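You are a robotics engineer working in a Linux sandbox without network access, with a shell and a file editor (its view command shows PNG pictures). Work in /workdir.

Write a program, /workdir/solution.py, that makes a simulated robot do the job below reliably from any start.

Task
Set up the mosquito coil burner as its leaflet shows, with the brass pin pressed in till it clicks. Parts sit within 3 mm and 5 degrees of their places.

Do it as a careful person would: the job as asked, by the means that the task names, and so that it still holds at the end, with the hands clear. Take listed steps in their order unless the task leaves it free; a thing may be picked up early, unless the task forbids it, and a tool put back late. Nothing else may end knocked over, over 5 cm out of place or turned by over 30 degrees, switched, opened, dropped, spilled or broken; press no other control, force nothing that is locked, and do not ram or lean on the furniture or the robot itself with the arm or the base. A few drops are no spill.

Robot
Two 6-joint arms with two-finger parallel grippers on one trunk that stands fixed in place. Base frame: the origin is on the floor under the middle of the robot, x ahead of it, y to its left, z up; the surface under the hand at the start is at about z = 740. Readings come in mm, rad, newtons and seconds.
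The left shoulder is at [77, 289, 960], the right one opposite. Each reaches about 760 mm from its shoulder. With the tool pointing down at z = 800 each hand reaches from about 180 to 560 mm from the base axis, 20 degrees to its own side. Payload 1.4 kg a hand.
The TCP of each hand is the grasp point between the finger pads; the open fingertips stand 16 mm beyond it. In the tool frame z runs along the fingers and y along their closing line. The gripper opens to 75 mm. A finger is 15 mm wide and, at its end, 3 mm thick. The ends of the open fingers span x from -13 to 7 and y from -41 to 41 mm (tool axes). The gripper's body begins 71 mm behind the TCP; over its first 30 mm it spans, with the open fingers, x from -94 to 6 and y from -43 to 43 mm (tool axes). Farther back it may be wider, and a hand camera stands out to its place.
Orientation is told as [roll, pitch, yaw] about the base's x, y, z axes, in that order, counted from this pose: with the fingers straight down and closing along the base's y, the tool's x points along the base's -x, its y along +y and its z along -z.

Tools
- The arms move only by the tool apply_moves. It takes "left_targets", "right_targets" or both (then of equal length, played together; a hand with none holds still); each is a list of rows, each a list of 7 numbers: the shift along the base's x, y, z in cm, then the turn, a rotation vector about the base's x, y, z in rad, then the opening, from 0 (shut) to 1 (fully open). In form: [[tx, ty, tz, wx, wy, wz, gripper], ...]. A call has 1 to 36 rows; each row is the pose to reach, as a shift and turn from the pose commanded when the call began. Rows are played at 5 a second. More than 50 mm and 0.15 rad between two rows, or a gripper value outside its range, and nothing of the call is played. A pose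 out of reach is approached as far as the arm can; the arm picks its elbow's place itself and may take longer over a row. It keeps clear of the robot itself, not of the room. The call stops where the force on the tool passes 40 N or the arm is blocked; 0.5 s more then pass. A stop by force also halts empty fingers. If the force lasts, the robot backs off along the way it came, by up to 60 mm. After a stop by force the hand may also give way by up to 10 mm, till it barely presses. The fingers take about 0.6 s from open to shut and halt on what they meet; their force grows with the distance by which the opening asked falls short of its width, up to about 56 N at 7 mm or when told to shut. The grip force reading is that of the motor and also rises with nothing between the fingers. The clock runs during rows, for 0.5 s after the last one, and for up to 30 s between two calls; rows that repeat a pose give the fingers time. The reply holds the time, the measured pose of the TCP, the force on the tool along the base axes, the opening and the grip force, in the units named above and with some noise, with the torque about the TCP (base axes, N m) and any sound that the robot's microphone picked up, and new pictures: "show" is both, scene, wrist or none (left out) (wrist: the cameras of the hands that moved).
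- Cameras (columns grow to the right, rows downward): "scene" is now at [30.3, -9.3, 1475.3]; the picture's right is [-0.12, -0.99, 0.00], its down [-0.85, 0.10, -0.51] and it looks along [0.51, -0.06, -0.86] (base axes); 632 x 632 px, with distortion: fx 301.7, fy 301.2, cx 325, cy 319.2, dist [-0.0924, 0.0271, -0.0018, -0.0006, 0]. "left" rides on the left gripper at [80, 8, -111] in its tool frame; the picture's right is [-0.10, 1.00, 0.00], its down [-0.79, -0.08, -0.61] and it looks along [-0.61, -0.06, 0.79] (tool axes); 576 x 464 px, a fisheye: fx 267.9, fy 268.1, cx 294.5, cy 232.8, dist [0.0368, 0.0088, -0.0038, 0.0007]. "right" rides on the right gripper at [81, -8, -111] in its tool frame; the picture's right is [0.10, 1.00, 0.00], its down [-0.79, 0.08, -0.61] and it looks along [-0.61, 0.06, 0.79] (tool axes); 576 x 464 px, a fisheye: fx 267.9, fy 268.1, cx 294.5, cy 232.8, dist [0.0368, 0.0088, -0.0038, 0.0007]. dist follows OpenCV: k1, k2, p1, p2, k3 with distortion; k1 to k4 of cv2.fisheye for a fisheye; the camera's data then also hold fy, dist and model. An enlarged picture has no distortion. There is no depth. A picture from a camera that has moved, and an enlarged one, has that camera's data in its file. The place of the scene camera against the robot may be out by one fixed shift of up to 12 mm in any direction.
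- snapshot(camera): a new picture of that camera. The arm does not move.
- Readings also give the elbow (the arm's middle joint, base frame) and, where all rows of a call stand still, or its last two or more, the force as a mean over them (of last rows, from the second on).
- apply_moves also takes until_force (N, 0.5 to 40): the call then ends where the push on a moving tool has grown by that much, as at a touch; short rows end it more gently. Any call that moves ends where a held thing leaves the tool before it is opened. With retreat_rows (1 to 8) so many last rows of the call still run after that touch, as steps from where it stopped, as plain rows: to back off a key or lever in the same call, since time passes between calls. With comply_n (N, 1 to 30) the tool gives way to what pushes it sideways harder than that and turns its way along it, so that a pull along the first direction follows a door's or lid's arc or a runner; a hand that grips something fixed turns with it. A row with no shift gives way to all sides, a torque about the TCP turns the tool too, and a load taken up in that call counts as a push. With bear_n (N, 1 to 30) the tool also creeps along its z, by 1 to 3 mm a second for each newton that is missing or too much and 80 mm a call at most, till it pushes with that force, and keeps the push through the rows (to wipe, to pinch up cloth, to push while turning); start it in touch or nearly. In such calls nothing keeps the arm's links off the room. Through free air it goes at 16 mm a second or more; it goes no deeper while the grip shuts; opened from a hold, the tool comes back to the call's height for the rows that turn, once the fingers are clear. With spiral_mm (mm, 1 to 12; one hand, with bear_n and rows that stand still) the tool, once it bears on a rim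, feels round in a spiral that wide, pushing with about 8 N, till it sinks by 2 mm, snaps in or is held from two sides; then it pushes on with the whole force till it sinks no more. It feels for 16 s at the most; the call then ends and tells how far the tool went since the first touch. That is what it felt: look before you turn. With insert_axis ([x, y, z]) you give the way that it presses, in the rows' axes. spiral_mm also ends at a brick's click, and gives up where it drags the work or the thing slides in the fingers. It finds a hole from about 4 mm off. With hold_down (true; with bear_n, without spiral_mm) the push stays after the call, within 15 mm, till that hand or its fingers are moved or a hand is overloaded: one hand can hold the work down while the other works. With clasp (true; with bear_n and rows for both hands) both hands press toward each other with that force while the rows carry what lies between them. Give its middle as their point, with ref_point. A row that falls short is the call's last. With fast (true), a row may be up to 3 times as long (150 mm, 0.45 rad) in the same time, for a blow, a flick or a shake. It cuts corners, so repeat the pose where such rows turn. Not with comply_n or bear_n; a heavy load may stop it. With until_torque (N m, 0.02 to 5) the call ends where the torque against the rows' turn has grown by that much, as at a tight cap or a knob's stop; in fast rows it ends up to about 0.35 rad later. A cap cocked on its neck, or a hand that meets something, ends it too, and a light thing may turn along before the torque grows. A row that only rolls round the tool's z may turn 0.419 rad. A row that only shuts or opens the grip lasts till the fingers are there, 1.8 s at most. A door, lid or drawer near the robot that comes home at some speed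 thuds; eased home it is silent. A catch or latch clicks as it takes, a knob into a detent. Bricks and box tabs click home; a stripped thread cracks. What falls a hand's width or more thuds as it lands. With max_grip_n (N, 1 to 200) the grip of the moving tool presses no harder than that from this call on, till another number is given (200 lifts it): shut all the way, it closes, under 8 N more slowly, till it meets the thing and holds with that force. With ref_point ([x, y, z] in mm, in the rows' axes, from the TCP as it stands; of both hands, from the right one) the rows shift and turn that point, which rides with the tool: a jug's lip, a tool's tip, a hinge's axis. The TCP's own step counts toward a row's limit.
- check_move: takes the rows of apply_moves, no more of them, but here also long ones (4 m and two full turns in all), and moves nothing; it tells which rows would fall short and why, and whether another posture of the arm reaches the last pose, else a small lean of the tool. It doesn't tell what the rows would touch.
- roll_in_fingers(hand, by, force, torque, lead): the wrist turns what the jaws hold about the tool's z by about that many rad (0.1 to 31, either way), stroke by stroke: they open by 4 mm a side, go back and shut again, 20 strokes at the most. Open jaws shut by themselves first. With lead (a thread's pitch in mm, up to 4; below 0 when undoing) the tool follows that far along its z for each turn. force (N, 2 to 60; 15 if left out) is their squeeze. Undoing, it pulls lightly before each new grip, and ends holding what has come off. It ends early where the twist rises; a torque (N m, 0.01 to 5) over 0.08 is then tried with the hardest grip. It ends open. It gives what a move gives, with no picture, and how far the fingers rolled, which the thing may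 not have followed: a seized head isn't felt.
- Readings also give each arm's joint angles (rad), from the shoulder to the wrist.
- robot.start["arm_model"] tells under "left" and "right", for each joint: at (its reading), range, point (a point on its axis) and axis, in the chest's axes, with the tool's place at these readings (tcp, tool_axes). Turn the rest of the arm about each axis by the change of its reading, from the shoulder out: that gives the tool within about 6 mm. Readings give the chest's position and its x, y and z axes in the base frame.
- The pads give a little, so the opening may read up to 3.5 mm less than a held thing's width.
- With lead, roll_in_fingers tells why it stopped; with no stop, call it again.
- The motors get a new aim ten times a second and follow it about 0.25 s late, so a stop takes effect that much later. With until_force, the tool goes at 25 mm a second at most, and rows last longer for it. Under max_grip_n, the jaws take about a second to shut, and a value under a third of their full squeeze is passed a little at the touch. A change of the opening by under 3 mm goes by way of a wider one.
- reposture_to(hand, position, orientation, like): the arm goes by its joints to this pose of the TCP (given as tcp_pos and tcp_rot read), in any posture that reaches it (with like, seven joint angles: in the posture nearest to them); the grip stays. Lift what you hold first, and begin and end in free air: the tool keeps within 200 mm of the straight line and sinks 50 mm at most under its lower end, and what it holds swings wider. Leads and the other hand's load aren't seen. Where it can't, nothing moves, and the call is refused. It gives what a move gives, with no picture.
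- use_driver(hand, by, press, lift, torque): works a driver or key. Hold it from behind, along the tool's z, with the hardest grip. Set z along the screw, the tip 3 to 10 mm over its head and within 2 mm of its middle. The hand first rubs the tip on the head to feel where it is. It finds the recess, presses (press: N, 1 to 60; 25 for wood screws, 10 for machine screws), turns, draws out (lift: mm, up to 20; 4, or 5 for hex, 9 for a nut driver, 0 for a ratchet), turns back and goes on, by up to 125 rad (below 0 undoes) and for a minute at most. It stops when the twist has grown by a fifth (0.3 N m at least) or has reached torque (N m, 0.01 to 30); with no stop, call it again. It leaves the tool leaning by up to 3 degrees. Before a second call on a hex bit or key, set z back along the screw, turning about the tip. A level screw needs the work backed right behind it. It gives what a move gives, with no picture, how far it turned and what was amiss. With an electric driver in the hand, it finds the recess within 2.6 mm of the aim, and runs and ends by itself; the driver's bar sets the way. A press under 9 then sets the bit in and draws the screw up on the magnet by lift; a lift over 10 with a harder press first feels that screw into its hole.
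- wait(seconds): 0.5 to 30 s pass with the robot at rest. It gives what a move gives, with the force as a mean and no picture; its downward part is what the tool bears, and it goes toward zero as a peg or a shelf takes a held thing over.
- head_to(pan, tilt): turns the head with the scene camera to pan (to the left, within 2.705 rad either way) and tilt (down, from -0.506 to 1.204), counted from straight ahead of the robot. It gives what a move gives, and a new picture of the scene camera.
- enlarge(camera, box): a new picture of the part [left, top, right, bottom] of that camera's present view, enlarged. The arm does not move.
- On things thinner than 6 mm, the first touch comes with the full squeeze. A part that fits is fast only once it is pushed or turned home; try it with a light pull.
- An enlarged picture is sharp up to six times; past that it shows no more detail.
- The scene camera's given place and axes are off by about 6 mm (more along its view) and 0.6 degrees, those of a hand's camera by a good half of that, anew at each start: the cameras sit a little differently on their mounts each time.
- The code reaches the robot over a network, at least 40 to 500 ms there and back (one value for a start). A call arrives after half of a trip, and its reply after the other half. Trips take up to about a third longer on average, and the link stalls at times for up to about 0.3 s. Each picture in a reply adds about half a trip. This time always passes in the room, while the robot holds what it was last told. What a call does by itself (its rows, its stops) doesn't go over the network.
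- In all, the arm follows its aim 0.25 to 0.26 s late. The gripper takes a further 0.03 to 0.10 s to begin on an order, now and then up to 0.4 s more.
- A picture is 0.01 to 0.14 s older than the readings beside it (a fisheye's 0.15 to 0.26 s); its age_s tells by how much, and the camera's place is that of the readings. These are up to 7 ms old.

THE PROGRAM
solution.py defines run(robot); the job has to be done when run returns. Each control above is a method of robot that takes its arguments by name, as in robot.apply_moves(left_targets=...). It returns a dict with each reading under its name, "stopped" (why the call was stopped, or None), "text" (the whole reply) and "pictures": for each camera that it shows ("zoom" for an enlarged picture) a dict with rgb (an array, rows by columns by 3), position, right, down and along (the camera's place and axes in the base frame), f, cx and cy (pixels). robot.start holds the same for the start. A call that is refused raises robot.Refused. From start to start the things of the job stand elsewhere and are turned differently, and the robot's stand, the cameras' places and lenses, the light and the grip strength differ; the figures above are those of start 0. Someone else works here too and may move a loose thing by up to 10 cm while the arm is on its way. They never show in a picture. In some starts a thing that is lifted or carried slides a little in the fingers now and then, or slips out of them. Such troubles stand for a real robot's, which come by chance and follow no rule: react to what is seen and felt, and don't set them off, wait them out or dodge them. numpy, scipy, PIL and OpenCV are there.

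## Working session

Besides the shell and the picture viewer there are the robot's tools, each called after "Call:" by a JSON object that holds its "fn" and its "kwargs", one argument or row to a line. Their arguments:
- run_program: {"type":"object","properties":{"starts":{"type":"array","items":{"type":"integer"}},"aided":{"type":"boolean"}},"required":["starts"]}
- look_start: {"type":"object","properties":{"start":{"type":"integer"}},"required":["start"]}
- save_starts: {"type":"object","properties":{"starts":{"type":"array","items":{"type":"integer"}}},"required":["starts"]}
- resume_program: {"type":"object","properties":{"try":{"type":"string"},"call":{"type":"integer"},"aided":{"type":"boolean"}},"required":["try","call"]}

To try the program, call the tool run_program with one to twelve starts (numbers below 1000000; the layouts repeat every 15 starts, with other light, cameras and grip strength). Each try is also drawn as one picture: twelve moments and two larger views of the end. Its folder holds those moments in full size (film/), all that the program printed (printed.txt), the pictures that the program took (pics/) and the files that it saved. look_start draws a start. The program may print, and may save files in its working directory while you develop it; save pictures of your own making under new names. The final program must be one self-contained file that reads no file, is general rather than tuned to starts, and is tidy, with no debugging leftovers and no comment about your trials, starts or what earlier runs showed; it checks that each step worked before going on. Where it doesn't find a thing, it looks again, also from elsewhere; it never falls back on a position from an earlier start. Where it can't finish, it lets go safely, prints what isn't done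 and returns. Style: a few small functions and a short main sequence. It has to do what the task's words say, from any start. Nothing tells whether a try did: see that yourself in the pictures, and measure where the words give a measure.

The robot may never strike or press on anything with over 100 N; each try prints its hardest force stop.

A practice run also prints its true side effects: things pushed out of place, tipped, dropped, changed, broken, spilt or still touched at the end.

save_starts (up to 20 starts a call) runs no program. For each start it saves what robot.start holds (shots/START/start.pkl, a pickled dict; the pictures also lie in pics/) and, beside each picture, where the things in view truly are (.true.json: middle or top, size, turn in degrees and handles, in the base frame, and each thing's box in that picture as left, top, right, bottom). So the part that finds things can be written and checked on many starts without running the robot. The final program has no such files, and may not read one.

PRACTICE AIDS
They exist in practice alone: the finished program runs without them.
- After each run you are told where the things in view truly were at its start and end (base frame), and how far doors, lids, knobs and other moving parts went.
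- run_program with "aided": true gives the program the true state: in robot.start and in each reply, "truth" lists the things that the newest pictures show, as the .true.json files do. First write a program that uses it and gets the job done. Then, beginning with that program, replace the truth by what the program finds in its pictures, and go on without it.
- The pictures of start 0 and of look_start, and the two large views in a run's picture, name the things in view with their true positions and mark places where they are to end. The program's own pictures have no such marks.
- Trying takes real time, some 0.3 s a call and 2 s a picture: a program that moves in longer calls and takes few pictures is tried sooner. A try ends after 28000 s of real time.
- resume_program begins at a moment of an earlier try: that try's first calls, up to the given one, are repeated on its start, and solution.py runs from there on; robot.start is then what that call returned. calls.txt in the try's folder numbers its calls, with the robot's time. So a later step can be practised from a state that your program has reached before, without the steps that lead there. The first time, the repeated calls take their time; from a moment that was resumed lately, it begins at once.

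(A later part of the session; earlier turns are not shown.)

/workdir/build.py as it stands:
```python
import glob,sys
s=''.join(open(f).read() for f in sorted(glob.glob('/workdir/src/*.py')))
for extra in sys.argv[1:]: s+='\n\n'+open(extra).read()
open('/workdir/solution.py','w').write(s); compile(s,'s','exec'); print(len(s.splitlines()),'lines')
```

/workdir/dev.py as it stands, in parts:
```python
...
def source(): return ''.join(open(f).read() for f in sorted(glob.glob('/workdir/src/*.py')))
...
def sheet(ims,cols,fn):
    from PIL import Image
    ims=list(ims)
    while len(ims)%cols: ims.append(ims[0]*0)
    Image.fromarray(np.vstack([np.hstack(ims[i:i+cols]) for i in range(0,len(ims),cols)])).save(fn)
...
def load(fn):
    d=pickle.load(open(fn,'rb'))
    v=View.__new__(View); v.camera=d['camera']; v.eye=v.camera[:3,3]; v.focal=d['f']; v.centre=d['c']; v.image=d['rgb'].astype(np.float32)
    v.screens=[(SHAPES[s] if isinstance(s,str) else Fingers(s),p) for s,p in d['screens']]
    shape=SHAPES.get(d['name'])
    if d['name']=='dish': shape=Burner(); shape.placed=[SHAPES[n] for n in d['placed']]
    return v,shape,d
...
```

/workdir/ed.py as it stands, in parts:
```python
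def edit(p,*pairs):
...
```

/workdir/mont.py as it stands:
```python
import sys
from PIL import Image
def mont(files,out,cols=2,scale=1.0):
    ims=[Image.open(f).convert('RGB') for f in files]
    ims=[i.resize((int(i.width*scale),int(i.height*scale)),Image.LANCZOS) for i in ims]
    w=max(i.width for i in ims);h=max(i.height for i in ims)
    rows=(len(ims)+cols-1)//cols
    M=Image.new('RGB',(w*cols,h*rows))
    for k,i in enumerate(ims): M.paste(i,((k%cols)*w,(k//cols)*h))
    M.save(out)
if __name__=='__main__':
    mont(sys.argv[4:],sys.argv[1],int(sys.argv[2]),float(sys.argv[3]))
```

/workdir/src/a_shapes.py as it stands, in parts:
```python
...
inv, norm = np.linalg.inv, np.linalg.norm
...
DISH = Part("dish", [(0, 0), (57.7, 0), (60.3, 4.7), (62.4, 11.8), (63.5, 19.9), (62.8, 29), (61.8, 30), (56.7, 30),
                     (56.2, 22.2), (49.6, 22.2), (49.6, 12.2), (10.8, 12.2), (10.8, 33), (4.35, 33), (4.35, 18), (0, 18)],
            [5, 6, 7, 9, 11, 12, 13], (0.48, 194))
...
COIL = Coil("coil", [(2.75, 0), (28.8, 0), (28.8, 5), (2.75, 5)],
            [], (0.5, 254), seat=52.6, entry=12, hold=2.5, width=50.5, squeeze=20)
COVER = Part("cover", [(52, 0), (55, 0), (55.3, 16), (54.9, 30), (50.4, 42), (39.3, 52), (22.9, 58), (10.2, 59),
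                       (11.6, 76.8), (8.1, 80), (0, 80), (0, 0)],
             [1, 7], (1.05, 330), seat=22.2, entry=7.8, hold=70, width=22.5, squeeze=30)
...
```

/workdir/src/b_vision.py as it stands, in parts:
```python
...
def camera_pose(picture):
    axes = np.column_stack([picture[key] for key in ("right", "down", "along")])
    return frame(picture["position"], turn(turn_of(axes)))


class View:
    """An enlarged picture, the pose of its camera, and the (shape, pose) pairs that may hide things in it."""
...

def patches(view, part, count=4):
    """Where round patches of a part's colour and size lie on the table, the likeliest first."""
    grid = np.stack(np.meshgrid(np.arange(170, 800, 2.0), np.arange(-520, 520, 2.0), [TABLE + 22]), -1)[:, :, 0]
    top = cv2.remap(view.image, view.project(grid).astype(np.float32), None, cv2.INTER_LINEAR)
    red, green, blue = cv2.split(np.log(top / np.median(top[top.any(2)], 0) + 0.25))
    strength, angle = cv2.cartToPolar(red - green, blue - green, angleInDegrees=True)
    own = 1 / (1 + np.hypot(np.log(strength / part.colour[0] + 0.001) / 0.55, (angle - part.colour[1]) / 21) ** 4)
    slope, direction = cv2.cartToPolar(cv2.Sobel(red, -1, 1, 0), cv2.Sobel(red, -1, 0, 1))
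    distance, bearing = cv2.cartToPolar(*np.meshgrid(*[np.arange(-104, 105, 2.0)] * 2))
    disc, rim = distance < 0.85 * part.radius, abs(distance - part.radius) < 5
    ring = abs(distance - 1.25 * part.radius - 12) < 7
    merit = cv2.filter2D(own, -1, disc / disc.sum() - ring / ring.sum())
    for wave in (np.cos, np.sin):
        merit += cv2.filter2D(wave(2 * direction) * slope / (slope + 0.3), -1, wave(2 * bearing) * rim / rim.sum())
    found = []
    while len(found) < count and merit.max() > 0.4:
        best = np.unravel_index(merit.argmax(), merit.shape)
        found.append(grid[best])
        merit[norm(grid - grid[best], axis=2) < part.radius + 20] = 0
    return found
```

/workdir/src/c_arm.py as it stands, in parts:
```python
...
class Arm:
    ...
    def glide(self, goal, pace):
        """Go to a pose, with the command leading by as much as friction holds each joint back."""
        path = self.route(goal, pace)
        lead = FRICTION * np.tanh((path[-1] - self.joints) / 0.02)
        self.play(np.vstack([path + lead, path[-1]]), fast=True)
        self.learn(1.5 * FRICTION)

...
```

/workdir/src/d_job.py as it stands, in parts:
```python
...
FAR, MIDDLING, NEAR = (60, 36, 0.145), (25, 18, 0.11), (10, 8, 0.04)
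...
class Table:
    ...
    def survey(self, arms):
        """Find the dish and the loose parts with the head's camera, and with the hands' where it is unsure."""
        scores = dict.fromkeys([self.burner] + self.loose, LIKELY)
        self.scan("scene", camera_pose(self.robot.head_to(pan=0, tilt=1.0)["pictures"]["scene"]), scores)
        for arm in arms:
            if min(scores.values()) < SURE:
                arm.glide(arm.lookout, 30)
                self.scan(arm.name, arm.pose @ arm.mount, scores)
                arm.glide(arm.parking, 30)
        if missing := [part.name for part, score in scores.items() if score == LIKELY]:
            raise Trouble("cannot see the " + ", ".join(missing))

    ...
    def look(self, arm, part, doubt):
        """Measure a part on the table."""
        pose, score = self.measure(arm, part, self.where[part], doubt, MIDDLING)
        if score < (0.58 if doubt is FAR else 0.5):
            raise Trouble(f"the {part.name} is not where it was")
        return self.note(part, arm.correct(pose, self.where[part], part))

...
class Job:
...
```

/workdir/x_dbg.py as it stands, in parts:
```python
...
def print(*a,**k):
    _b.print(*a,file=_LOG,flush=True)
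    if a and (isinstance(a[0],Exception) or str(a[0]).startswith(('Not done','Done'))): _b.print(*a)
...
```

View /workdir/runs/053_start63/film.png

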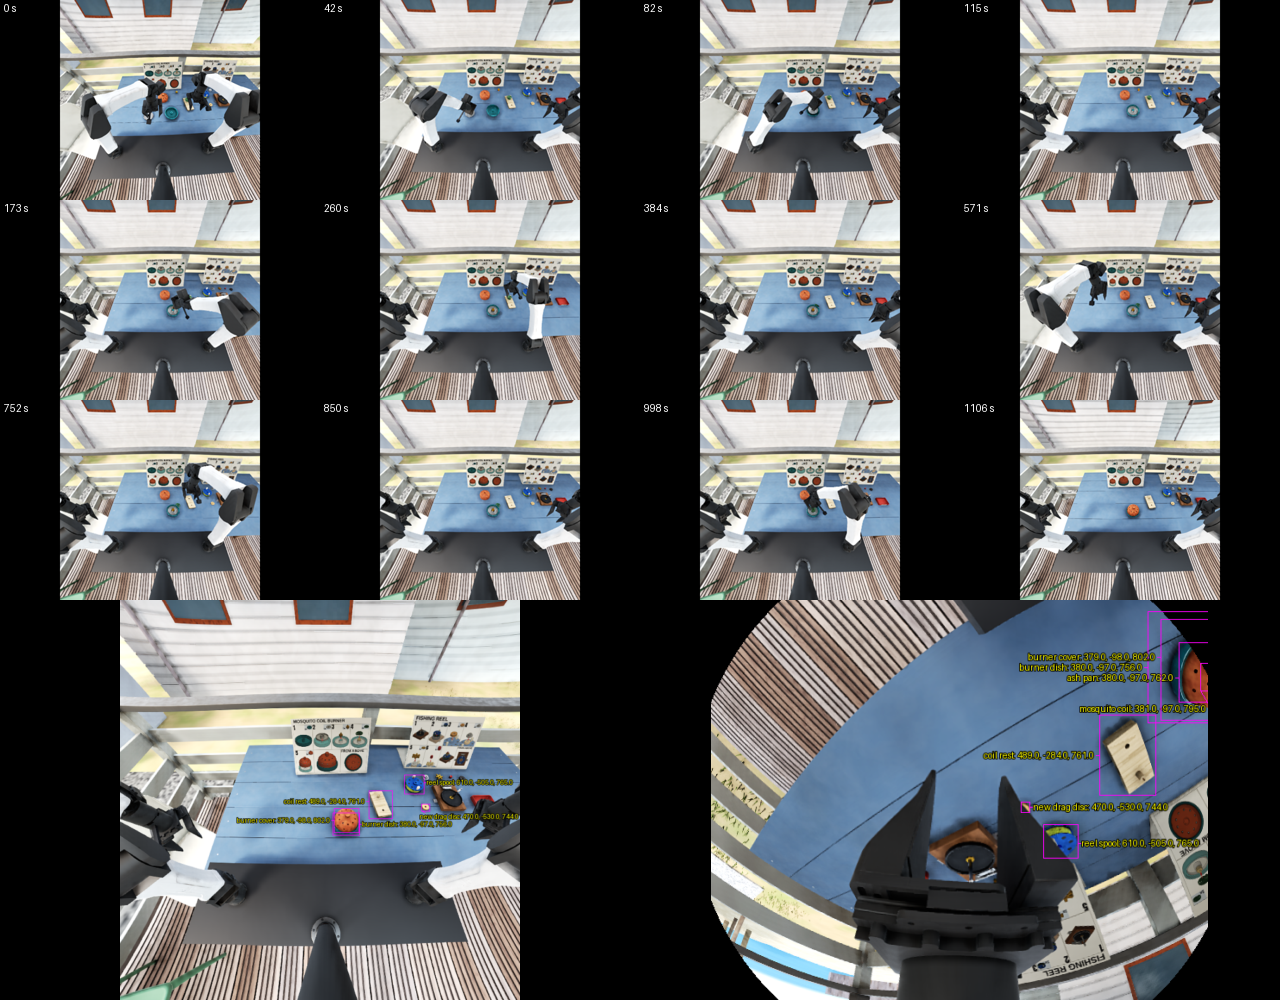

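```bash
cd /workdir; grep -E "#(4[0-9]|5[01]|6[0-9]|7[0-8]|11[0-7]) " runs/053_start63/log.txt | cut -c1-120; cd runs/053_start63; python3 ../../mont.py ../../tmp/m.png 4 0.62 v029.jpg v038.jpg v041.jpg v043.jpg v046.jpg v048.jpg v051.jpg v062.jpg v075.jpg v111.jpg v113.jpg v146.jpg
```

```text
      #40 coil 0.85 at [ 447.1 -109.3  755.5] lean 50.3 moved [ 3.3 -2.2 -6.6] 0.2s
      #41 coil 0.43 at [ 453.4 -108.2  762. ] lean 44.2 moved [ 9.6 -1.1 -0.1] 0.2s
      #42 coil 0.89 at [ 456.7 -110.4  757.6] lean 38.0 moved [12.8 -3.3 -4.6] 0.7s
      #43 coil 0.24 at [ 433.5 -109.   754.9] lean 38.0 moved [-10.7  -1.8  -6.9] 0.2s
      #44 coil 0.23 at [ 436.3 -112.7  751.4] lean 26.4 moved [ -7.8  -5.5 -10.4] 0.5s
      #45 dish 0.86 at [386.3 -95.7 740.1] lean 0.1 moved [14.3 -1.7 -5.3] 0.3s
      #46 coil 0.58 at [ 426.3 -141.5  788.5] lean 1.9 moved [-15.7   6.5  29.2] 0.5s
      #47 coil 0.59 at [ 450.5 -147.2  746.5] lean 4.7 moved [  5.4 -38.8 -14.8] 0.5s
      #48 coil 0.67 at [ 453.8 -155.5  736.2] lean 10.2 moved [ 12.3  -7.5 -23.1] 3.5s
      #49 coil 0.62 at [ 486.4 -163.7  684.6] lean 21.2 moved [ 45.4 -15.7 -74.9] 3.5s
      #50 coil 0.56 at [ 455.9 -151.1  739.3] lean 33.2 moved [ 15.4  -3.1 -20.5] 3.5s
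      #51 coil 0.77 at [ 460.3 -156.5  737.7] lean 63.6 moved [ 20.2  -8.5 -22.4] 3.5s
      #60 cover 0.82 at [579.6 -22.5 730.9] lean 1.0 moved [ 3.6 -0.5  9.1] 0.1s
      #61 coil 0.31 at [ 371.  -104.2  774.5] lean 1.1 moved [  3.  -12.2  15. ] 0.7s
      #62 coil 0.62 at [ 442.3 -147.4  736.2] lean 3.8 moved [  0.3   2.4 -28.2] 0.6s
      #63 coil 0.32 at [ 392.1 -101.2  772.2] lean 12.6 moved [24.6 -9.2 12.6] 7.2s
      #64 coil 0.40 at [ 399.  -135.1  755.2] lean 25.9 moved [ 32.  -43.1  -4.5] 7.3s
      #65 coil 0.46 at [ 393.2 -143.8  747. ] lean 30.4 moved [ 26.7 -51.8 -13. ] 6.8s
      #66 coil 0.00 at [ 388.3 -134.3  761.3] lean 44.1 moved [ 22.1 -42.3   0.9] 5.1s
      #67 coil 0.38 at [ 398.1 -134.6  725.3] lean 60.8 moved [ 32.3 -42.6 -35.5] 4.4s
      #68 coil 0.36 at [ 388.6 -121.2  744. ] lean 71.6 moved [ 23.  -29.2 -17.2] 4.0s
      #69 coil 0.50 at [ 443.6 -151.   730.6] lean 13.7 moved [  2.1  -1.2 -33.8] 5.2s
      #70 coil 0.44 at [ 447.8 -160.6  719.5] lean 23.4 moved [  6.8 -10.8 -45.2] 5.1s
      #71 coil 0.00 at [ 435.5 -152.5  719.8] lean 41.7 moved [ -5.1  -2.7 -45.1] 4.4s
      #72 coil 0.00 at [ 435.9 -136.2  730. ] lean 49.2 moved [ -4.3  13.6 -35.2] 3.8s
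      #73 coil 0.38 at [ 448.3 -144.7  742.3] lean 59.1 moved [  8.4   5.1 -23.3] 3.2s
      #74 coil 0.44 at [ 456.8 -161.   721.8] lean 80.7 moved [ 17.2 -11.3 -44.3] 2.9s
      #75 coil 0.82 at [ 431.5 -117.5  755.5] lean 4.3 moved [-0.5 -1.5 -4. ] 0.8s
      #76 coil 0.86 at [ 427.1 -135.4  753.5] lean 1.7 moved [ -4.3 -17.7  -2. ] 1.9s
      #77 coil 0.81 at [ 432.9 -121.1  755.8] lean 0.5 moved [ 1.4 -3.4  0.3] 0.4s
      #78 coil 0.80 at [ 431.2 -116.9  755.6] lean 0.3 moved [-0.3  0.8  0.1] 0.1s
      #110 coil 0.55 at [ 446.  -147.9  748.4] lean 14.0 moved [ 13.2 -44.7  -9.2] 2.7s
      #111 coil 0.90 at [ 454.5 -152.3  739. ] lean 1.9 moved [ 21.6 -49.1 -18.6] 0.6s
      #112 coil 0.54 at [ 446.7 -153.   762. ] lean 2.2 moved [-0.2  0.5  4.4] 0.7s
      #113 coil 0.54 at [ 446.7 -153.   762. ] lean 1.9 moved [-0.3  0.5  4.4] 0.7s
      #114 coil 0.58 at [ 444.  -156.2  757.2] lean 0.6 moved [-3.  -2.7 -0.4] 0.3s
      #115 coil 0.54 at [ 444.3 -156.6  757.3] lean 0.6 moved [-2.7 -3.1 -0.3] 0.7s
      #116 coil 0.38 at [ 447.9 -155.7  756.4] lean 0.8 moved [ 1.  -2.2 -1.2] 0.2s
      #117 coil 0.35 at [ 449.  -155.6  757.1] lean 4.5 moved [ 2.1 -2.  -0.5] 0.9s
```

View /workdir/tmp/m.png

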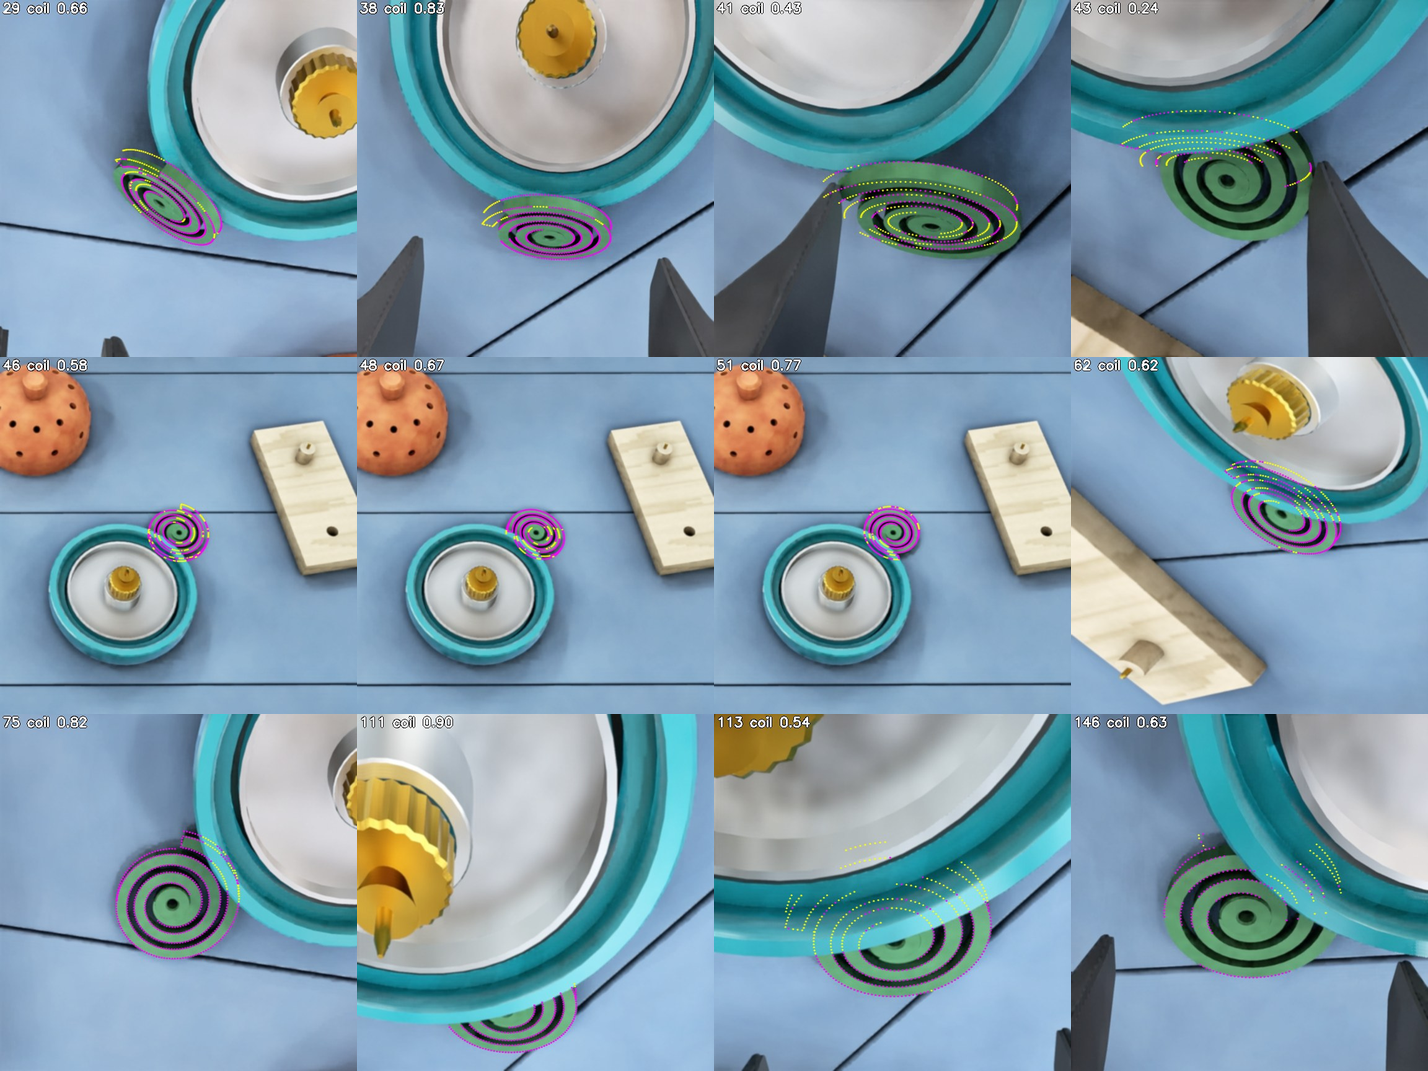

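```bash
cd /workdir; python3 - <<'E'
from ed import edit
edit('src/d_job.py',
 ("""                arm.glide(arm.lookout, 30)
""","""                arm.glide(arm.lookout, 30)
                if self.burner in self.where:
                    with suppress(Trouble):
                        self.look(arm, self.burner, FAR)
"""))
E
python3 build.py x_dbg.py
```

```text
1083 lines
```

Call:
{"fn": "resume_program", "kwargs": {
  "try": "052_start63",
  "call": 140
}}

```text
start 63: the program ran to its end; ended at 2224 s after 274 calls; force stops 0; side effects: none; picture: runs/054_start63/film.png
truly, at the start (base frame, mm): burner dish middle [384.0, -97.0, 756.0], turned 84.0 degrees; ash pan middle [369.0, 123.0, 750.0], turned 154.0 degrees; mosquito coil middle [524.0, -279.0, 778.0], turned -81.0 degrees; burner cover middle [572.0, -25.0, 780.0], turned -34.0 degrees; coil pin middle [645.0, -182.0, 761.0], turned 25.0 degrees; coil rest middle [490.0, -285.0, 761.0], turned -81.0 degrees; new drag disc middle [470.0, -530.0, 744.0], turned -90.0 degrees; reel spool middle [610.0, -505.0, 765.0], turned -90.0 degrees
truly, at the end (base frame, mm): burner dish middle [384.0, -98.0, 756.0], turned 84.0 degrees; ash pan middle [384.0, -97.0, 762.0], turned 130.0 degrees; mosquito coil middle [441.0, -145.0, 761.0], turned -102.0 degrees; burner cover middle [572.0, -25.0, 780.0], turned -34.0 degrees; coil pin middle [384.0, -98.0, 783.0], turned 61.0 degrees; new drag disc middle [470.0, -530.0, 744.0], turned -90.0 degrees; coil rest middle [489.0, -284.0, 761.0], turned -81.0 degrees
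cannot see the coil
cannot see the coil
cannot see the coil
cannot see the coil
cannot see the coil
cannot see the coil
cannot see the coil
cannot see the coil
cannot see the coil
cannot see the coil
cannot see the coil
cannot see the coil
Not done, still to be fitted: coil, cover.
```

```bash
cd /workdir; grep -v "^    settle" runs/054_start63/log.txt | cut -c1-150 | head -64; ls -la --time-style=full-iso runs/054_start63 | awk '{print $7,$9}' | sort | sed -n '2,4p;$p'
```

```text
clear []
FIT coil after call 140
survey []
scan []
      #1 dish 0.85 at [386.3 -95.7 740.2] lean 0.3 moved [14.3 -3.7 -5.2] 0.4s
      #2 coil 0.30 at [ 539.5 -250.7  758.3] lean 1.1 moved [ 13.7  25.4 -18.6] 0.5s
      #3 coil 0.32 at [ 557.6 -260.1  734.3] lean 22.4 moved [ 32.3  15.9 -42.6] 3.8s
      #4 coil 0.33 at [ 560.2 -262.   730.9] lean 35.6 moved [ 35.4  14.1 -46.1] 3.8s
      #5 coil 0.33 at [ 569.3 -268.6  718.6] lean 46.5 moved [ 44.9   7.5 -58.7] 3.7s
      #6 coil 0.00 at [ 562.8 -267.3  751.9] lean 56.4 moved [ 38.9   8.8 -25.7] 2.9s
      #7 coil 0.32 at [ 557.  -262.5  732.9] lean 62.3 moved [ 33.4  13.6 -45.2] 2.7s
      #8 coil 0.30 at [ 564.  -264.1  727.6] lean 69.0 moved [ 40.6  12.  -50.9] 2.3s
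      #9 cover 0.83 at [579.5 -22.5 731. ] lean 1.1 moved [-2.5 -0.5  9.3] 0.2s
    glide [360. 160. 990.] miss [-0.8 -0.   2.7] F [-1.2  0.1 -0.1] gap 52.3 t 322.0
      #10 dish 0.83 at [377.7 -89.8 734.1] lean 0.6 moved [-8.6  5.9 -5.9] 1.4s
scan []
      #11 coil 0.31 at [ 390.  -126.6  761.8] lean 2.9 moved [ 12.  -24.6   2.3] 0.9s
      #12 coil 0.17 at [ 532.5 -326.1  731.6] lean 2.6 moved [  6.7 -50.  -45.2] 0.7s
      #13 coil 0.31 at [366.7 -97.1 796.1] lean 13.9 moved [-10.8   4.9  36.5] 8.4s
      #14 coil 0.41 at [ 417.3 -150.1  752.2] lean 25.9 moved [ 40.3 -48.1  -7.5] 8.1s
      #15 coil 0.44 at [ 401.4 -154.4  748.8] lean 30.9 moved [ 24.8 -52.4 -11.2] 8.0s
      #16 coil 0.37 at [ 404.9 -145.7  724.9] lean 51.0 moved [ 28.8 -43.7 -35.4] 5.9s
      #17 coil 0.36 at [ 402.4 -131.7  742.9] lean 62.8 moved [ 26.6 -29.7 -17.8] 5.4s
      #18 coil 0.36 at [ 399.3 -130.7  745. ] lean 71.1 moved [ 23.7 -28.7 -16.3] 5.1s
      #19 coil 0.19 at [ 536.  -340.1  722.1] lean 12.0 moved [ 10.8 -64.  -54.8] 4.7s
      #20 coil 0.00 at [ 503.2 -243.6  796.5] lean 30.0 moved [-21.6  32.5  19.5] 4.1s
      #21 coil 0.00 at [ 543.8 -271.4  765.4] lean 36.9 moved [ 19.5   4.7 -11.9] 3.3s
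      #22 coil 0.18 at [ 507.7 -231.6  782.3] lean 43.2 moved [-16.2  44.5   4.7] 3.1s
      #23 coil 0.19 at [ 511.6 -237.7  777.7] lean 55.1 moved [-12.1  38.4  -0.4] 2.6s
      #24 coil 0.18 at [ 520.  -244.3  775. ] lean 73.9 moved [-3.4 31.8 -3.5] 2.6s
    glide [200. 480. 960.] miss [ 1.9 -1.1  2.6] F [-1.  -1.5 -0.3] gap 52.3 t 380.6
    glide [ 360. -160.  990.] miss [ 0.3 -0.9  0.4] F [ 0.4  0.2 -0.5] gap 16.0 t 384.8
      #25 dish 0.85 at [387.  -61.9 748.7] lean 4.6 moved [ 0.7 33.9  8.7] 1.2s
scan []
      #26 coil 0.27 at [407.4 -82.4 718.8] lean 2.7 moved [ 21.4   1.6 -40.7] 0.9s
      #27 coil 0.43 at [769.  128.5 737.5] lean 0.3 moved [ 45.   22.5 -22. ] 0.6s
      #28 coil 0.17 at [ 506.8 -253.7  791.9] lean 1.7 moved [-19.   22.3  15.1] 0.9s
      #29 coil 0.31 at [405.6 -79.  713.2] lean 14.3 moved [ 20.1   5.  -46.4] 10.0s
      #30 coil 0.32 at [410.6 -75.6 700.1] lean 16.0 moved [ 25.6   8.4 -59.6] 10.6s
      #31 coil 0.36 at [410.1 -47.9 744.1] lean 37.7 moved [ 25.6  36.1 -15.8] 10.7s
      #32 coil 0.42 at [395.4 -59.1 780.3] lean 48.3 moved [11.2 24.9 20. ] 10.7s
      #33 coil 0.42 at [398.9 -49.5 759.2] lean 57.0 moved [15.1 34.5 -1.5] 8.4s
      #34 coil 0.00 at [369.9 -64.7 775.1] lean 68.5 moved [-13.8  19.3  13.9] 7.3s
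      #35 coil 0.43 at [736.7 110.9 757.8] lean 11.9 moved [13.2  4.9 -1.8] 5.6s
      #36 coil 0.00 at [715.4 143.1 722.3] lean 32.3 moved [ -7.6  37.1 -37.4] 5.2s
      #37 coil 0.40 at [752.3 145.8 747.4] lean 33.6 moved [ 29.8  39.8 -12.6] 4.0s
      #38 coil 0.42 at [744.8 147.8 748.9] lean 50.1 moved [ 22.6  41.8 -11.4] 3.8s
      #39 coil 0.41 at [766.8 166.1 736. ] lean 58.0 moved [ 44.9  60.1 -24.8] 3.2s
      #40 coil 0.37 at [755.3 143.2 753.3] lean 65.1 moved [33.7 37.2 -8. ] 3.2s
      #41 coil 0.17 at [ 496.4 -248.8  799.1] lean 4.2 moved [-28.9  27.3  22.2] 10.3s
      #42 coil 0.16 at [ 497.5 -251.   796.4] lean 22.1 moved [-27.3  25.1  19.4] 10.3s
      #43 coil 0.00 at [ 538.8 -273.6  772.8] lean 44.0 moved [14.5  2.4 -4.4] 10.1s
      #44 coil 0.17 at [ 506.2 -251.9  784.9] lean 41.5 moved [-17.7  24.2   7.3] 6.9s
      #45 coil 0.18 at [ 537.7 -247.5  740.3] lean 61.7 moved [ 14.1  28.5 -37.8] 5.7s
      #46 coil 0.16 at [ 497.9 -251.2  796. ] lean 67.5 moved [-25.6  24.9  17.5] 5.4s
    glide [ 200. -480.  960.] miss [3.  0.  1.5] F [ 0.3  0.2 -0.8] gap 16.0 t 478.4
cannot see the coil
clear []
FIT coil after call 164
survey []
scan []
      #47 dish 0.85 at [386.3 -95.7 740. ] lean 0.3 moved [14.3 -1.7 -5.2] 0.3s
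      #48 coil 0.30 at [ 537.4 -249.6  761.2] lean 1.5 moved [ 11.6  26.4 -15.6] 0.4s
      #49 coil 0.33 at [ 578.4 -272.7  702.9] lean 20.4 moved [ 53.2   3.4 -73.9] 2.8s
00:00:00.000000000 calls.txt
00:00:00.000000000 film.png
07:08:43.453746800 ..
08:16:25.497872394 .
```

```bash
cd /workdir; ls runs/054_start63/pics | head -40; grep -n "enlarge\|head_to" runs/054_start63/calls.txt | sed -n '1,3p' ; sed -n '140,166p' runs/054_start63/calls.txt | cut -c1-150
```

```text
172_scene.json
172_scene.png
173_zoom.json
173_zoom.png
174_zoom.json
174_zoom.png
175_zoom.json
175_zoom.png
176_zoom.json
176_zoom.png
177_zoom.json
177_zoom.png
180_zoom.json
180_zoom.png
181_zoom.json
181_zoom.png
182_zoom.json
182_zoom.png
183_zoom.json
183_zoom.png
184_zoom.json
184_zoom.png
185_zoom.json
185_zoom.png
190_zoom.json
190_zoom.png
191_zoom.json
191_zoom.png
192_zoom.json
192_zoom.png
193_zoom.json
193_zoom.png
194_zoom.json
194_zoom.png
195_zoom.json
195_zoom.png
196_zoom.json
196_zoom.png
198_zoom.json
198_zoom.png
1:1 0.1 s enlarge
3:3 5.1 s enlarge
5:5 9.4 s head_to
140 295.3 s apply_moves
141 296.4 s head_to
142 296.5 s enlarge
143 296.7 s enlarge
144 297.2 s enlarge
145 298.1 s enlarge
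146 317.5 s enlarge
147 322.0 s apply_moves
148 322.1 s enlarge
149 323.6 s enlarge
150 323.8 s enlarge
151 324.8 s enlarge
152 325.6 s enlarge
153 355.8 s enlarge
154 380.6 s apply_moves
155 384.8 s apply_moves
156 384.9 s enlarge
157 386.2 s enlarge
158 386.3 s enlarge
159 387.4 s enlarge
160 388.1 s enlarge
161 389.2 s enlarge
162 419.3 s enlarge
163 444.4 s enlarge
164 478.4 s apply_moves
165 479.5 s head_to
166 479.6 s enlarge
```

```bash
cd /workdir; cat > t30.py <<'E'
from dev import *
from PIL import Image
import inspect
def zoom(run,n):
    d=json.load(open(f'runs/{run}/pics/{n}_zoom.json')); d['rgb']=np.array(Image.open(f'runs/{run}/pics/{n}_zoom.png').convert('RGB')); return View(d,camera_pose(d))
src=source(); i=src.index('def patches'); code=src[i:src.index('    found = []',i)]+'    return top,own,merit,grid\n'
exec(code.replace('def patches','def maps'))
ims=[]
for n in (173,181,191):
    v=zoom('054_start63',n); top,own,merit,grid=maps(v,COIL)
    print(n,v.image.shape,v.focal,v.eye)
    m=merit.copy()
    for k in range(6):
        b=np.unravel_index(m.argmax(),m.shape); print('  ',grid[b],m.max().round(2)); m[norm(grid-grid[b],axis=2)<49]=0
    near=norm(grid[...,:2]-(443,-140),axis=2)<45; print('  true',merit[near].max().round(2),grid[near][merit[near].argmax()])
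    f=lambda a:np.ascontiguousarray(np.clip(a,0,255).astype(np.uint8).swapaxes(0,1)[::-1,::-1])
    ims+=[f(top),f(np.dstack([own*255]*3)),f(np.dstack([merit*255]*3))]
sheet(ims,3,'tmp/m.png')
E
python3 t30.py
```

```text
173 (632, 632, 3) 433.5 [  33.4   -0.  1477.8]
   [390. -82. 762.] 0.38
   [ 582. -472.  762.] 0.38
   [ 534. -260.  762.] 0.35
   [728. 118. 762.] 0.33
   [ 436. -276.  762.] 0.32
   [612. -12. 762.] 0.31
  true 0.18 [ 414. -106.  762.]
181 (576, 576, 3) 284.3 [ 262.   160.5 1096. ]
   [ 376. -102.  762.] 0.4
   [624. -62. 762.] 0.36
   [548.   6. 762.] 0.33
   [762. 110. 762.] 0.31
   [ 748. -184.  762.] 0.3
   [ 534. -288.  762.] 0.28
  true 0.2 [ 404. -118.  762.]
191 (576, 576, 3) 277.4 [ 257.1 -168.  1084.4]
   [ 478. -112.  762.] 0.47
   [418. -54. 762.] 0.39
   [ 494. -482.  762.] 0.39
   [ 614. -464.  762.] 0.35
   [ 586. -242.  762.] 0.33
   [ 468. -254.  762.] 0.29
  true 0.47 [ 478. -112.  762.]
```

View /workdir/tmp/m.png

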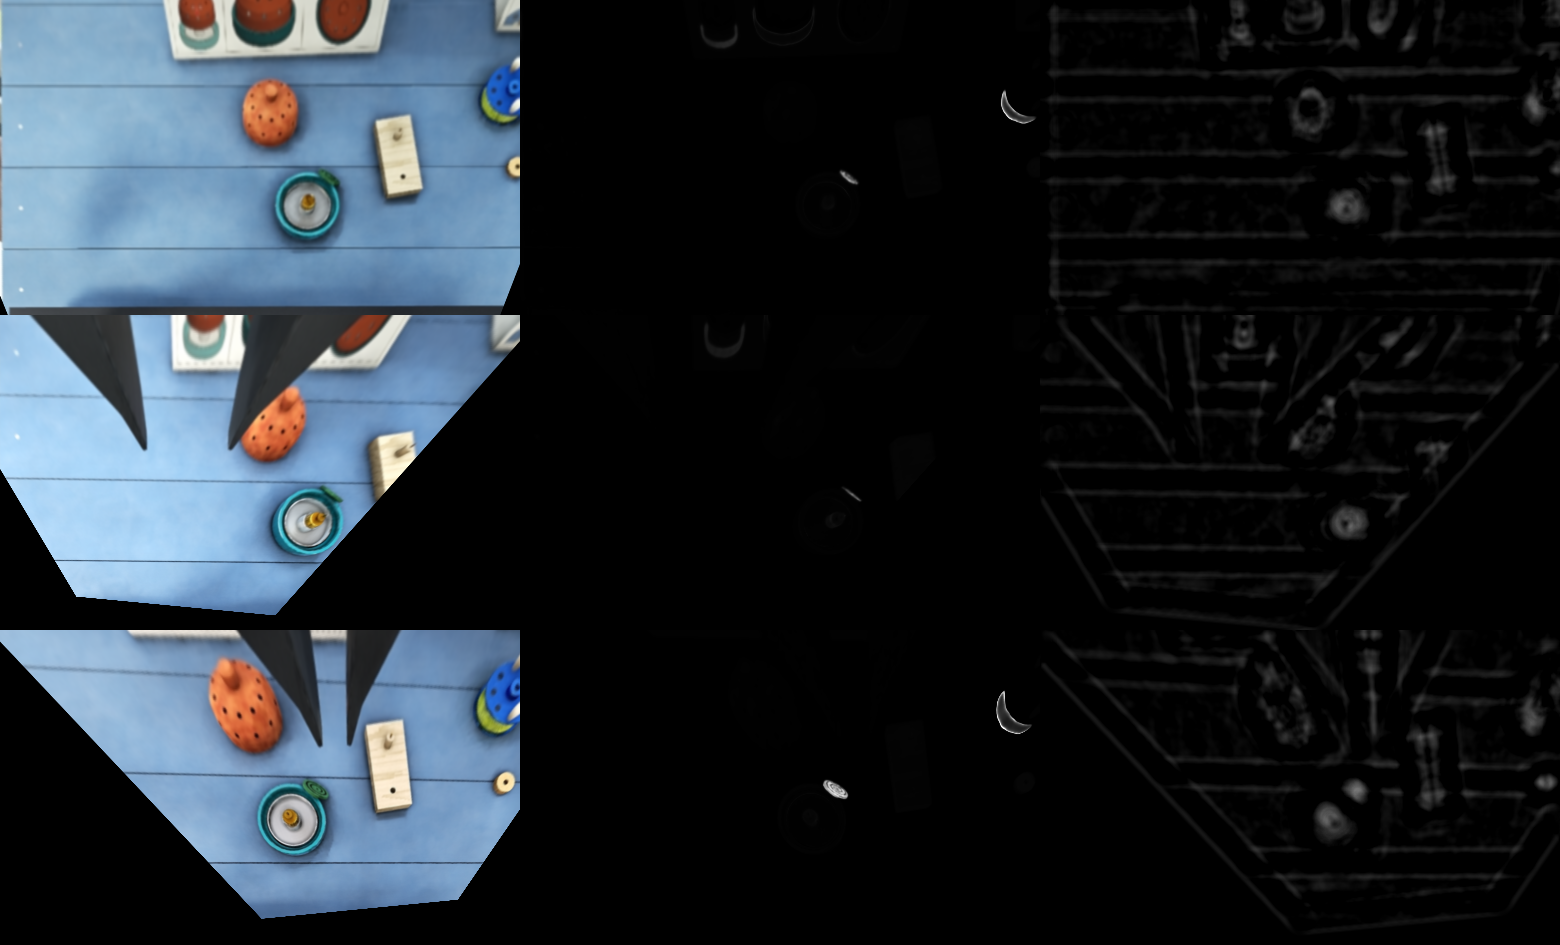

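```bash
cd /workdir; python3 - <<'E'
from ed import edit
edit('src/b_vision.py',
 ('''def patches(view, part, count=4):
    """Where round patches of a part's colour and size lie on the table, the likeliest first."""''',
  '''def patches(view, part):
    """Where patches of a part's colour lie on the table: first the round ones of its size, then any others."""'''),
 (("    merit = cv2.filter2D(own",None),'''    tint = cv2.filter2D(own, -1, disc / disc.sum() - ring / ring.sum())
    roundness = sum(cv2.filter2D(wave(2 * direction) * slope / (slope + 0.3), -1, wave(2 * bearing) * rim / rim.sum())
                    for wave in (np.cos, np.sin))
    found, open_ground = [], np.ones(tint.shape, bool)
    for merit, least in [(tint + roundness, 0.4)] * 4 + [(tint, 0.06)] * 2:
        if (merit * open_ground).max() > least:
            found.append(grid.reshape(-1, 3)[(merit * open_ground).argmax()])
            open_ground &= norm(grid - found[-1], axis=2) > part.radius + 20
    return found
'''))
E
cat > t31.py <<'E'
from dev import *
from PIL import Image
def zoom(run,n):
    d=json.load(open(f'runs/{run}/pics/{n}_zoom.json')); d['rgb']=np.array(Image.open(f'runs/{run}/pics/{n}_zoom.png').convert('RGB')); return View(d,camera_pose(d))
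for n in (173,181,191):
    v=zoom('054_start63',n)
    for p in (COIL,DISH,COVER): print(n,p.name,[tuple(int(c) for c in x[:2]) for x in patches(v,p)])
E
python3 t31.py
cat > x_lim.py <<'E'
# ---- development: few goes only
_fit7=Job.fit
def _fit8(self,part):
    _S['goes']=_S.get('goes',0)+1
    if _S['goes']>_S.get('limit',5): raise SystemError('limit of goes')
    return _fit7(self,part)
Job.fit=_fit8
E
python3 build.py x_dbg.py x_lim.py
```

```text
173 coil [(578, -464), (438, -134)]
173 dish [(372, -92), (766, -8), (576, -18), (438, -144), (446, -52)]
173 cover [(582, -22), (786, -8), (778, -166), (798, 132), (508, -8)]
181 coil []
181 dish [(376, -84), (430, -148), (458, -68)]
181 cover [(554, -24), (386, -102), (798, -200), (770, 120), (614, -70), (724, -186)]
191 coil [(478, -112), (616, -458), (658, -432)]
191 dish [(410, -74), (466, -12), (492, -92)]
191 cover [(610, 12), (688, 48), (416, -66), (560, -254)]
1092 lines
```

Call:
{"fn": "resume_program", "kwargs": {
  "try": "052_start63",
  "call": 140
}}

```text
start 63: the program ran to its end; ended at 765 s after 121 calls; force stops 0; side effects: none; picture: runs/055_start63/film.png
truly, at the start (base frame, mm): burner dish middle [384.0, -97.0, 756.0], turned 84.0 degrees; ash pan middle [369.0, 123.0, 750.0], turned 154.0 degrees; mosquito coil middle [524.0, -279.0, 778.0], turned -81.0 degrees; burner cover middle [572.0, -25.0, 780.0], turned -34.0 degrees; coil pin middle [645.0, -182.0, 761.0], turned 25.0 degrees; coil rest middle [490.0, -285.0, 761.0], turned -81.0 degrees; new drag disc middle [470.0, -530.0, 744.0], turned -90.0 degrees; reel spool middle [610.0, -505.0, 765.0], turned -90.0 degrees
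truly, at the end (base frame, mm): burner dish middle [384.0, -98.0, 756.0], turned 84.0 degrees; ash pan middle [384.0, -97.0, 762.0], turned 130.0 degrees; mosquito coil middle [384.0, -97.0, 795.0], turned -15.0 degrees; burner cover middle [383.0, -99.0, 802.0], turned -25.0 degrees; new drag disc middle [470.0, -530.0, 744.0], turned -90.0 degrees; coil rest middle [489.0, -284.0, 761.0], turned -81.0 degrees
Done: the burner is set up.
```

```bash
cd /workdir; grep -v "^    settle\|^    glide" runs/055_start63/log.txt | grep -v "coil 0.[0-4]" | cut -c1-140 | head -36; python3 build.py; awk 'length>120 {print FILENAME":"FNR": "length": "$0}' src/*.py; python3 - <<'E'
import ast,re
s=open('/workdir/solution.py').read(); t=ast.parse(s)
names=set()
for n in ast.walk(t):
    if isinstance(n,(ast.FunctionDef,ast.ClassDef)): names.add(n.name)
    elif isinstance(n,ast.Name) and isinstance(n.ctx,ast.Store): names.add(n.id)
    elif isinstance(n,ast.Attribute) and isinstance(n.ctx,ast.Store): names.add(n.attr)
    elif isinstance(n,ast.arg): names.add(n.arg)
    elif isinstance(n,ast.alias): names.add(n.asname or n.name)
print([n for n in names if len(re.findall(r'\b'+n+r'\b',s))<2])
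print([l for l in s.splitlines() if '#' in l and not l.startswith('# ---')])
E
```

```text
clear []
FIT coil after call 140
survey []
scan []
      #1 dish 0.85 at [386.3 -95.7 740.2] lean 0.3 moved [14.3 -3.7 -5.2] 0.3s
      #5 coil 0.56 at [ 586. -482.  734.] lean 18.5 moved [  8.6 -18.  -25.3] 3.5s
      #6 coil 0.59 at [ 535.5 -445.4  797.7] lean 27.3 moved [-41.5  18.6  38.3] 3.6s
      #7 coil 0.56 at [ 596.2 -456.2  749.2] lean 34.5 moved [ 19.7   7.8 -10.5] 3.1s
      #8 coil 0.60 at [ 531.1 -469.   795.1] lean 48.7 moved [-45.1  -5.   35. ] 2.5s
      #11 coil 0.51 at [ 454.7 -145.5  732.1] lean 17.0 moved [ 17.3 -11.5 -27.1] 3.8s
      #12 coil 0.54 at [ 438.5 -136.   764.6] lean 27.8 moved [ 1.5 -2.   5.2] 3.8s
      #13 coil 0.60 at [ 447.3 -143.1  747.7] lean 38.0 moved [ 10.8  -9.1 -12. ] 3.8s
      #14 coil 0.56 at [438.5 -98.2 755.3] lean 47.0 moved [ 2.3 35.8 -4.7] 3.7s
      #23 cover 0.85 at [579.4 -22.4 731.1] lean 1.2 moved [-2.6 -0.4  9.4] 0.2s
      #24 dish 0.83 at [377.5 -90.  734.3] lean 0.6 moved [-8.8  5.7 -5.7] 1.4s
scan []
      #39 dish 0.85 at [386.9 -61.8 748.5] lean 4.6 moved [ 0.6 33.9  8.5] 1.1s
scan []
      #60 coil 0.68 at [ 447.5 -140.5  743.7] lean 49.9 moved [  7.3   1.5 -16.7] 12.1s
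      #61 coil 0.57 at [ 455.  -138.5  734.1] lean 57.8 moved [ 15.1   3.5 -26.7] 9.9s
      #63 coil 0.53 at [ 591.1 -480.2  733. ] lean 12.7 moved [ 19.7 -12.2 -26.6] 7.9s
      #64 coil 0.56 at [ 547.3 -452.   767.4] lean 24.0 moved [-23.7  16.    7.7] 7.7s
      #65 coil 0.52 at [ 566.3 -509.6  740.8] lean 37.7 moved [ -4.2 -41.6 -19.2] 6.0s
      #66 coil 0.50 at [ 559.8 -505.   743.2] lean 47.0 moved [-10.4 -37.  -17.2] 5.8s
  plan right fits True at [ 438. -142.  762.] lean 50 tilt 30 q [0.22 0.95 1.35 0.95 1.37 0.91]
      #75 coil 0.89 at [ 440.5 -126.3  758.6] lean 51.1 moved [ 2.6 15.9 -3.4] 3.5s
  plan right fits True at [ 438. -142.  762.] lean 51 tilt 36 q [0.28 0.92 1.38 0.89 1.44 0.96]
      #76 coil 0.86 at [ 438.  -141.2  761.4] lean 51.3 moved [ 0.1  1.  -0.7] 0.7s
pick ['right', 'coil']
      #77 coil 0.88 at [ 438.4 -145.2  762. ] lean 51.3 moved [ 0.6 -3.  -0.1] 0.2s
      #78 coil 0.86 at [ 437.7 -142.5  762.3] lean 51.3 moved [-0.2 -0.2  0.3] 0.2s
      #79 coil 0.85 at [ 437.6 -142.4  762.2] lean 51.2 moved [-0.2 -0.2  0.1] 0.2s
    grip (0, 20) force 16.2 F [0.  0.4 0.3] gap 53.0 t 612.7
lift ['right']
      #80 coil 0.85 at [ 438.8 -141.4  778.9] lean 50.4 moved [ 1.7  0.9 -0. ] 0.1s
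insert ['right', 'coil']
992 lines
src/a_shapes.py:153: 122:                      (56.2, 22.2), (49.6, 22.2), (49.6, 12.2), (10.8, 12.2), (10.8, 33), (4.35, 33), (4.35, 18), (0, 18)],
src/b_vision.py:48: 121:         shade = sum(cv2.remap(self.image, s, None, cv2.INTER_CUBIC, borderMode=cv2.BORDER_REPLICATE) for s in strips) / 3
src/b_vision.py:156: 124:     return carry(pose, np.vstack([polar(part.radius + margin, angles, z) for z in (-margin / 2, part.height + margin / 2)]))
src/c_arm.py:9: 123: FINGER = np.array([(x, y, z) for back, y, z in ((-5, 3, 16), (-28, 8, -11), (-42, 14, -26), (-65, 24, -50), (-92, 24, -85))
src/c_arm.py:32: 124:         self.home, self.limits, pivots, axes = (np.array(model[key])[self.used] for key in ("at", "range", "point", "axis"))
src/d_job.py:59: 121:             + 8 * np.maximum([0.1, 0.1, 0.1, 0.1, 0.2, 0.2] - margin, 0).sum(-1) + 4 * np.maximum(1.35 - joints[:, 2], 0)
[]
["            if arm.load is not PAN:  # the dish's wall may hide the seated pan"]
```

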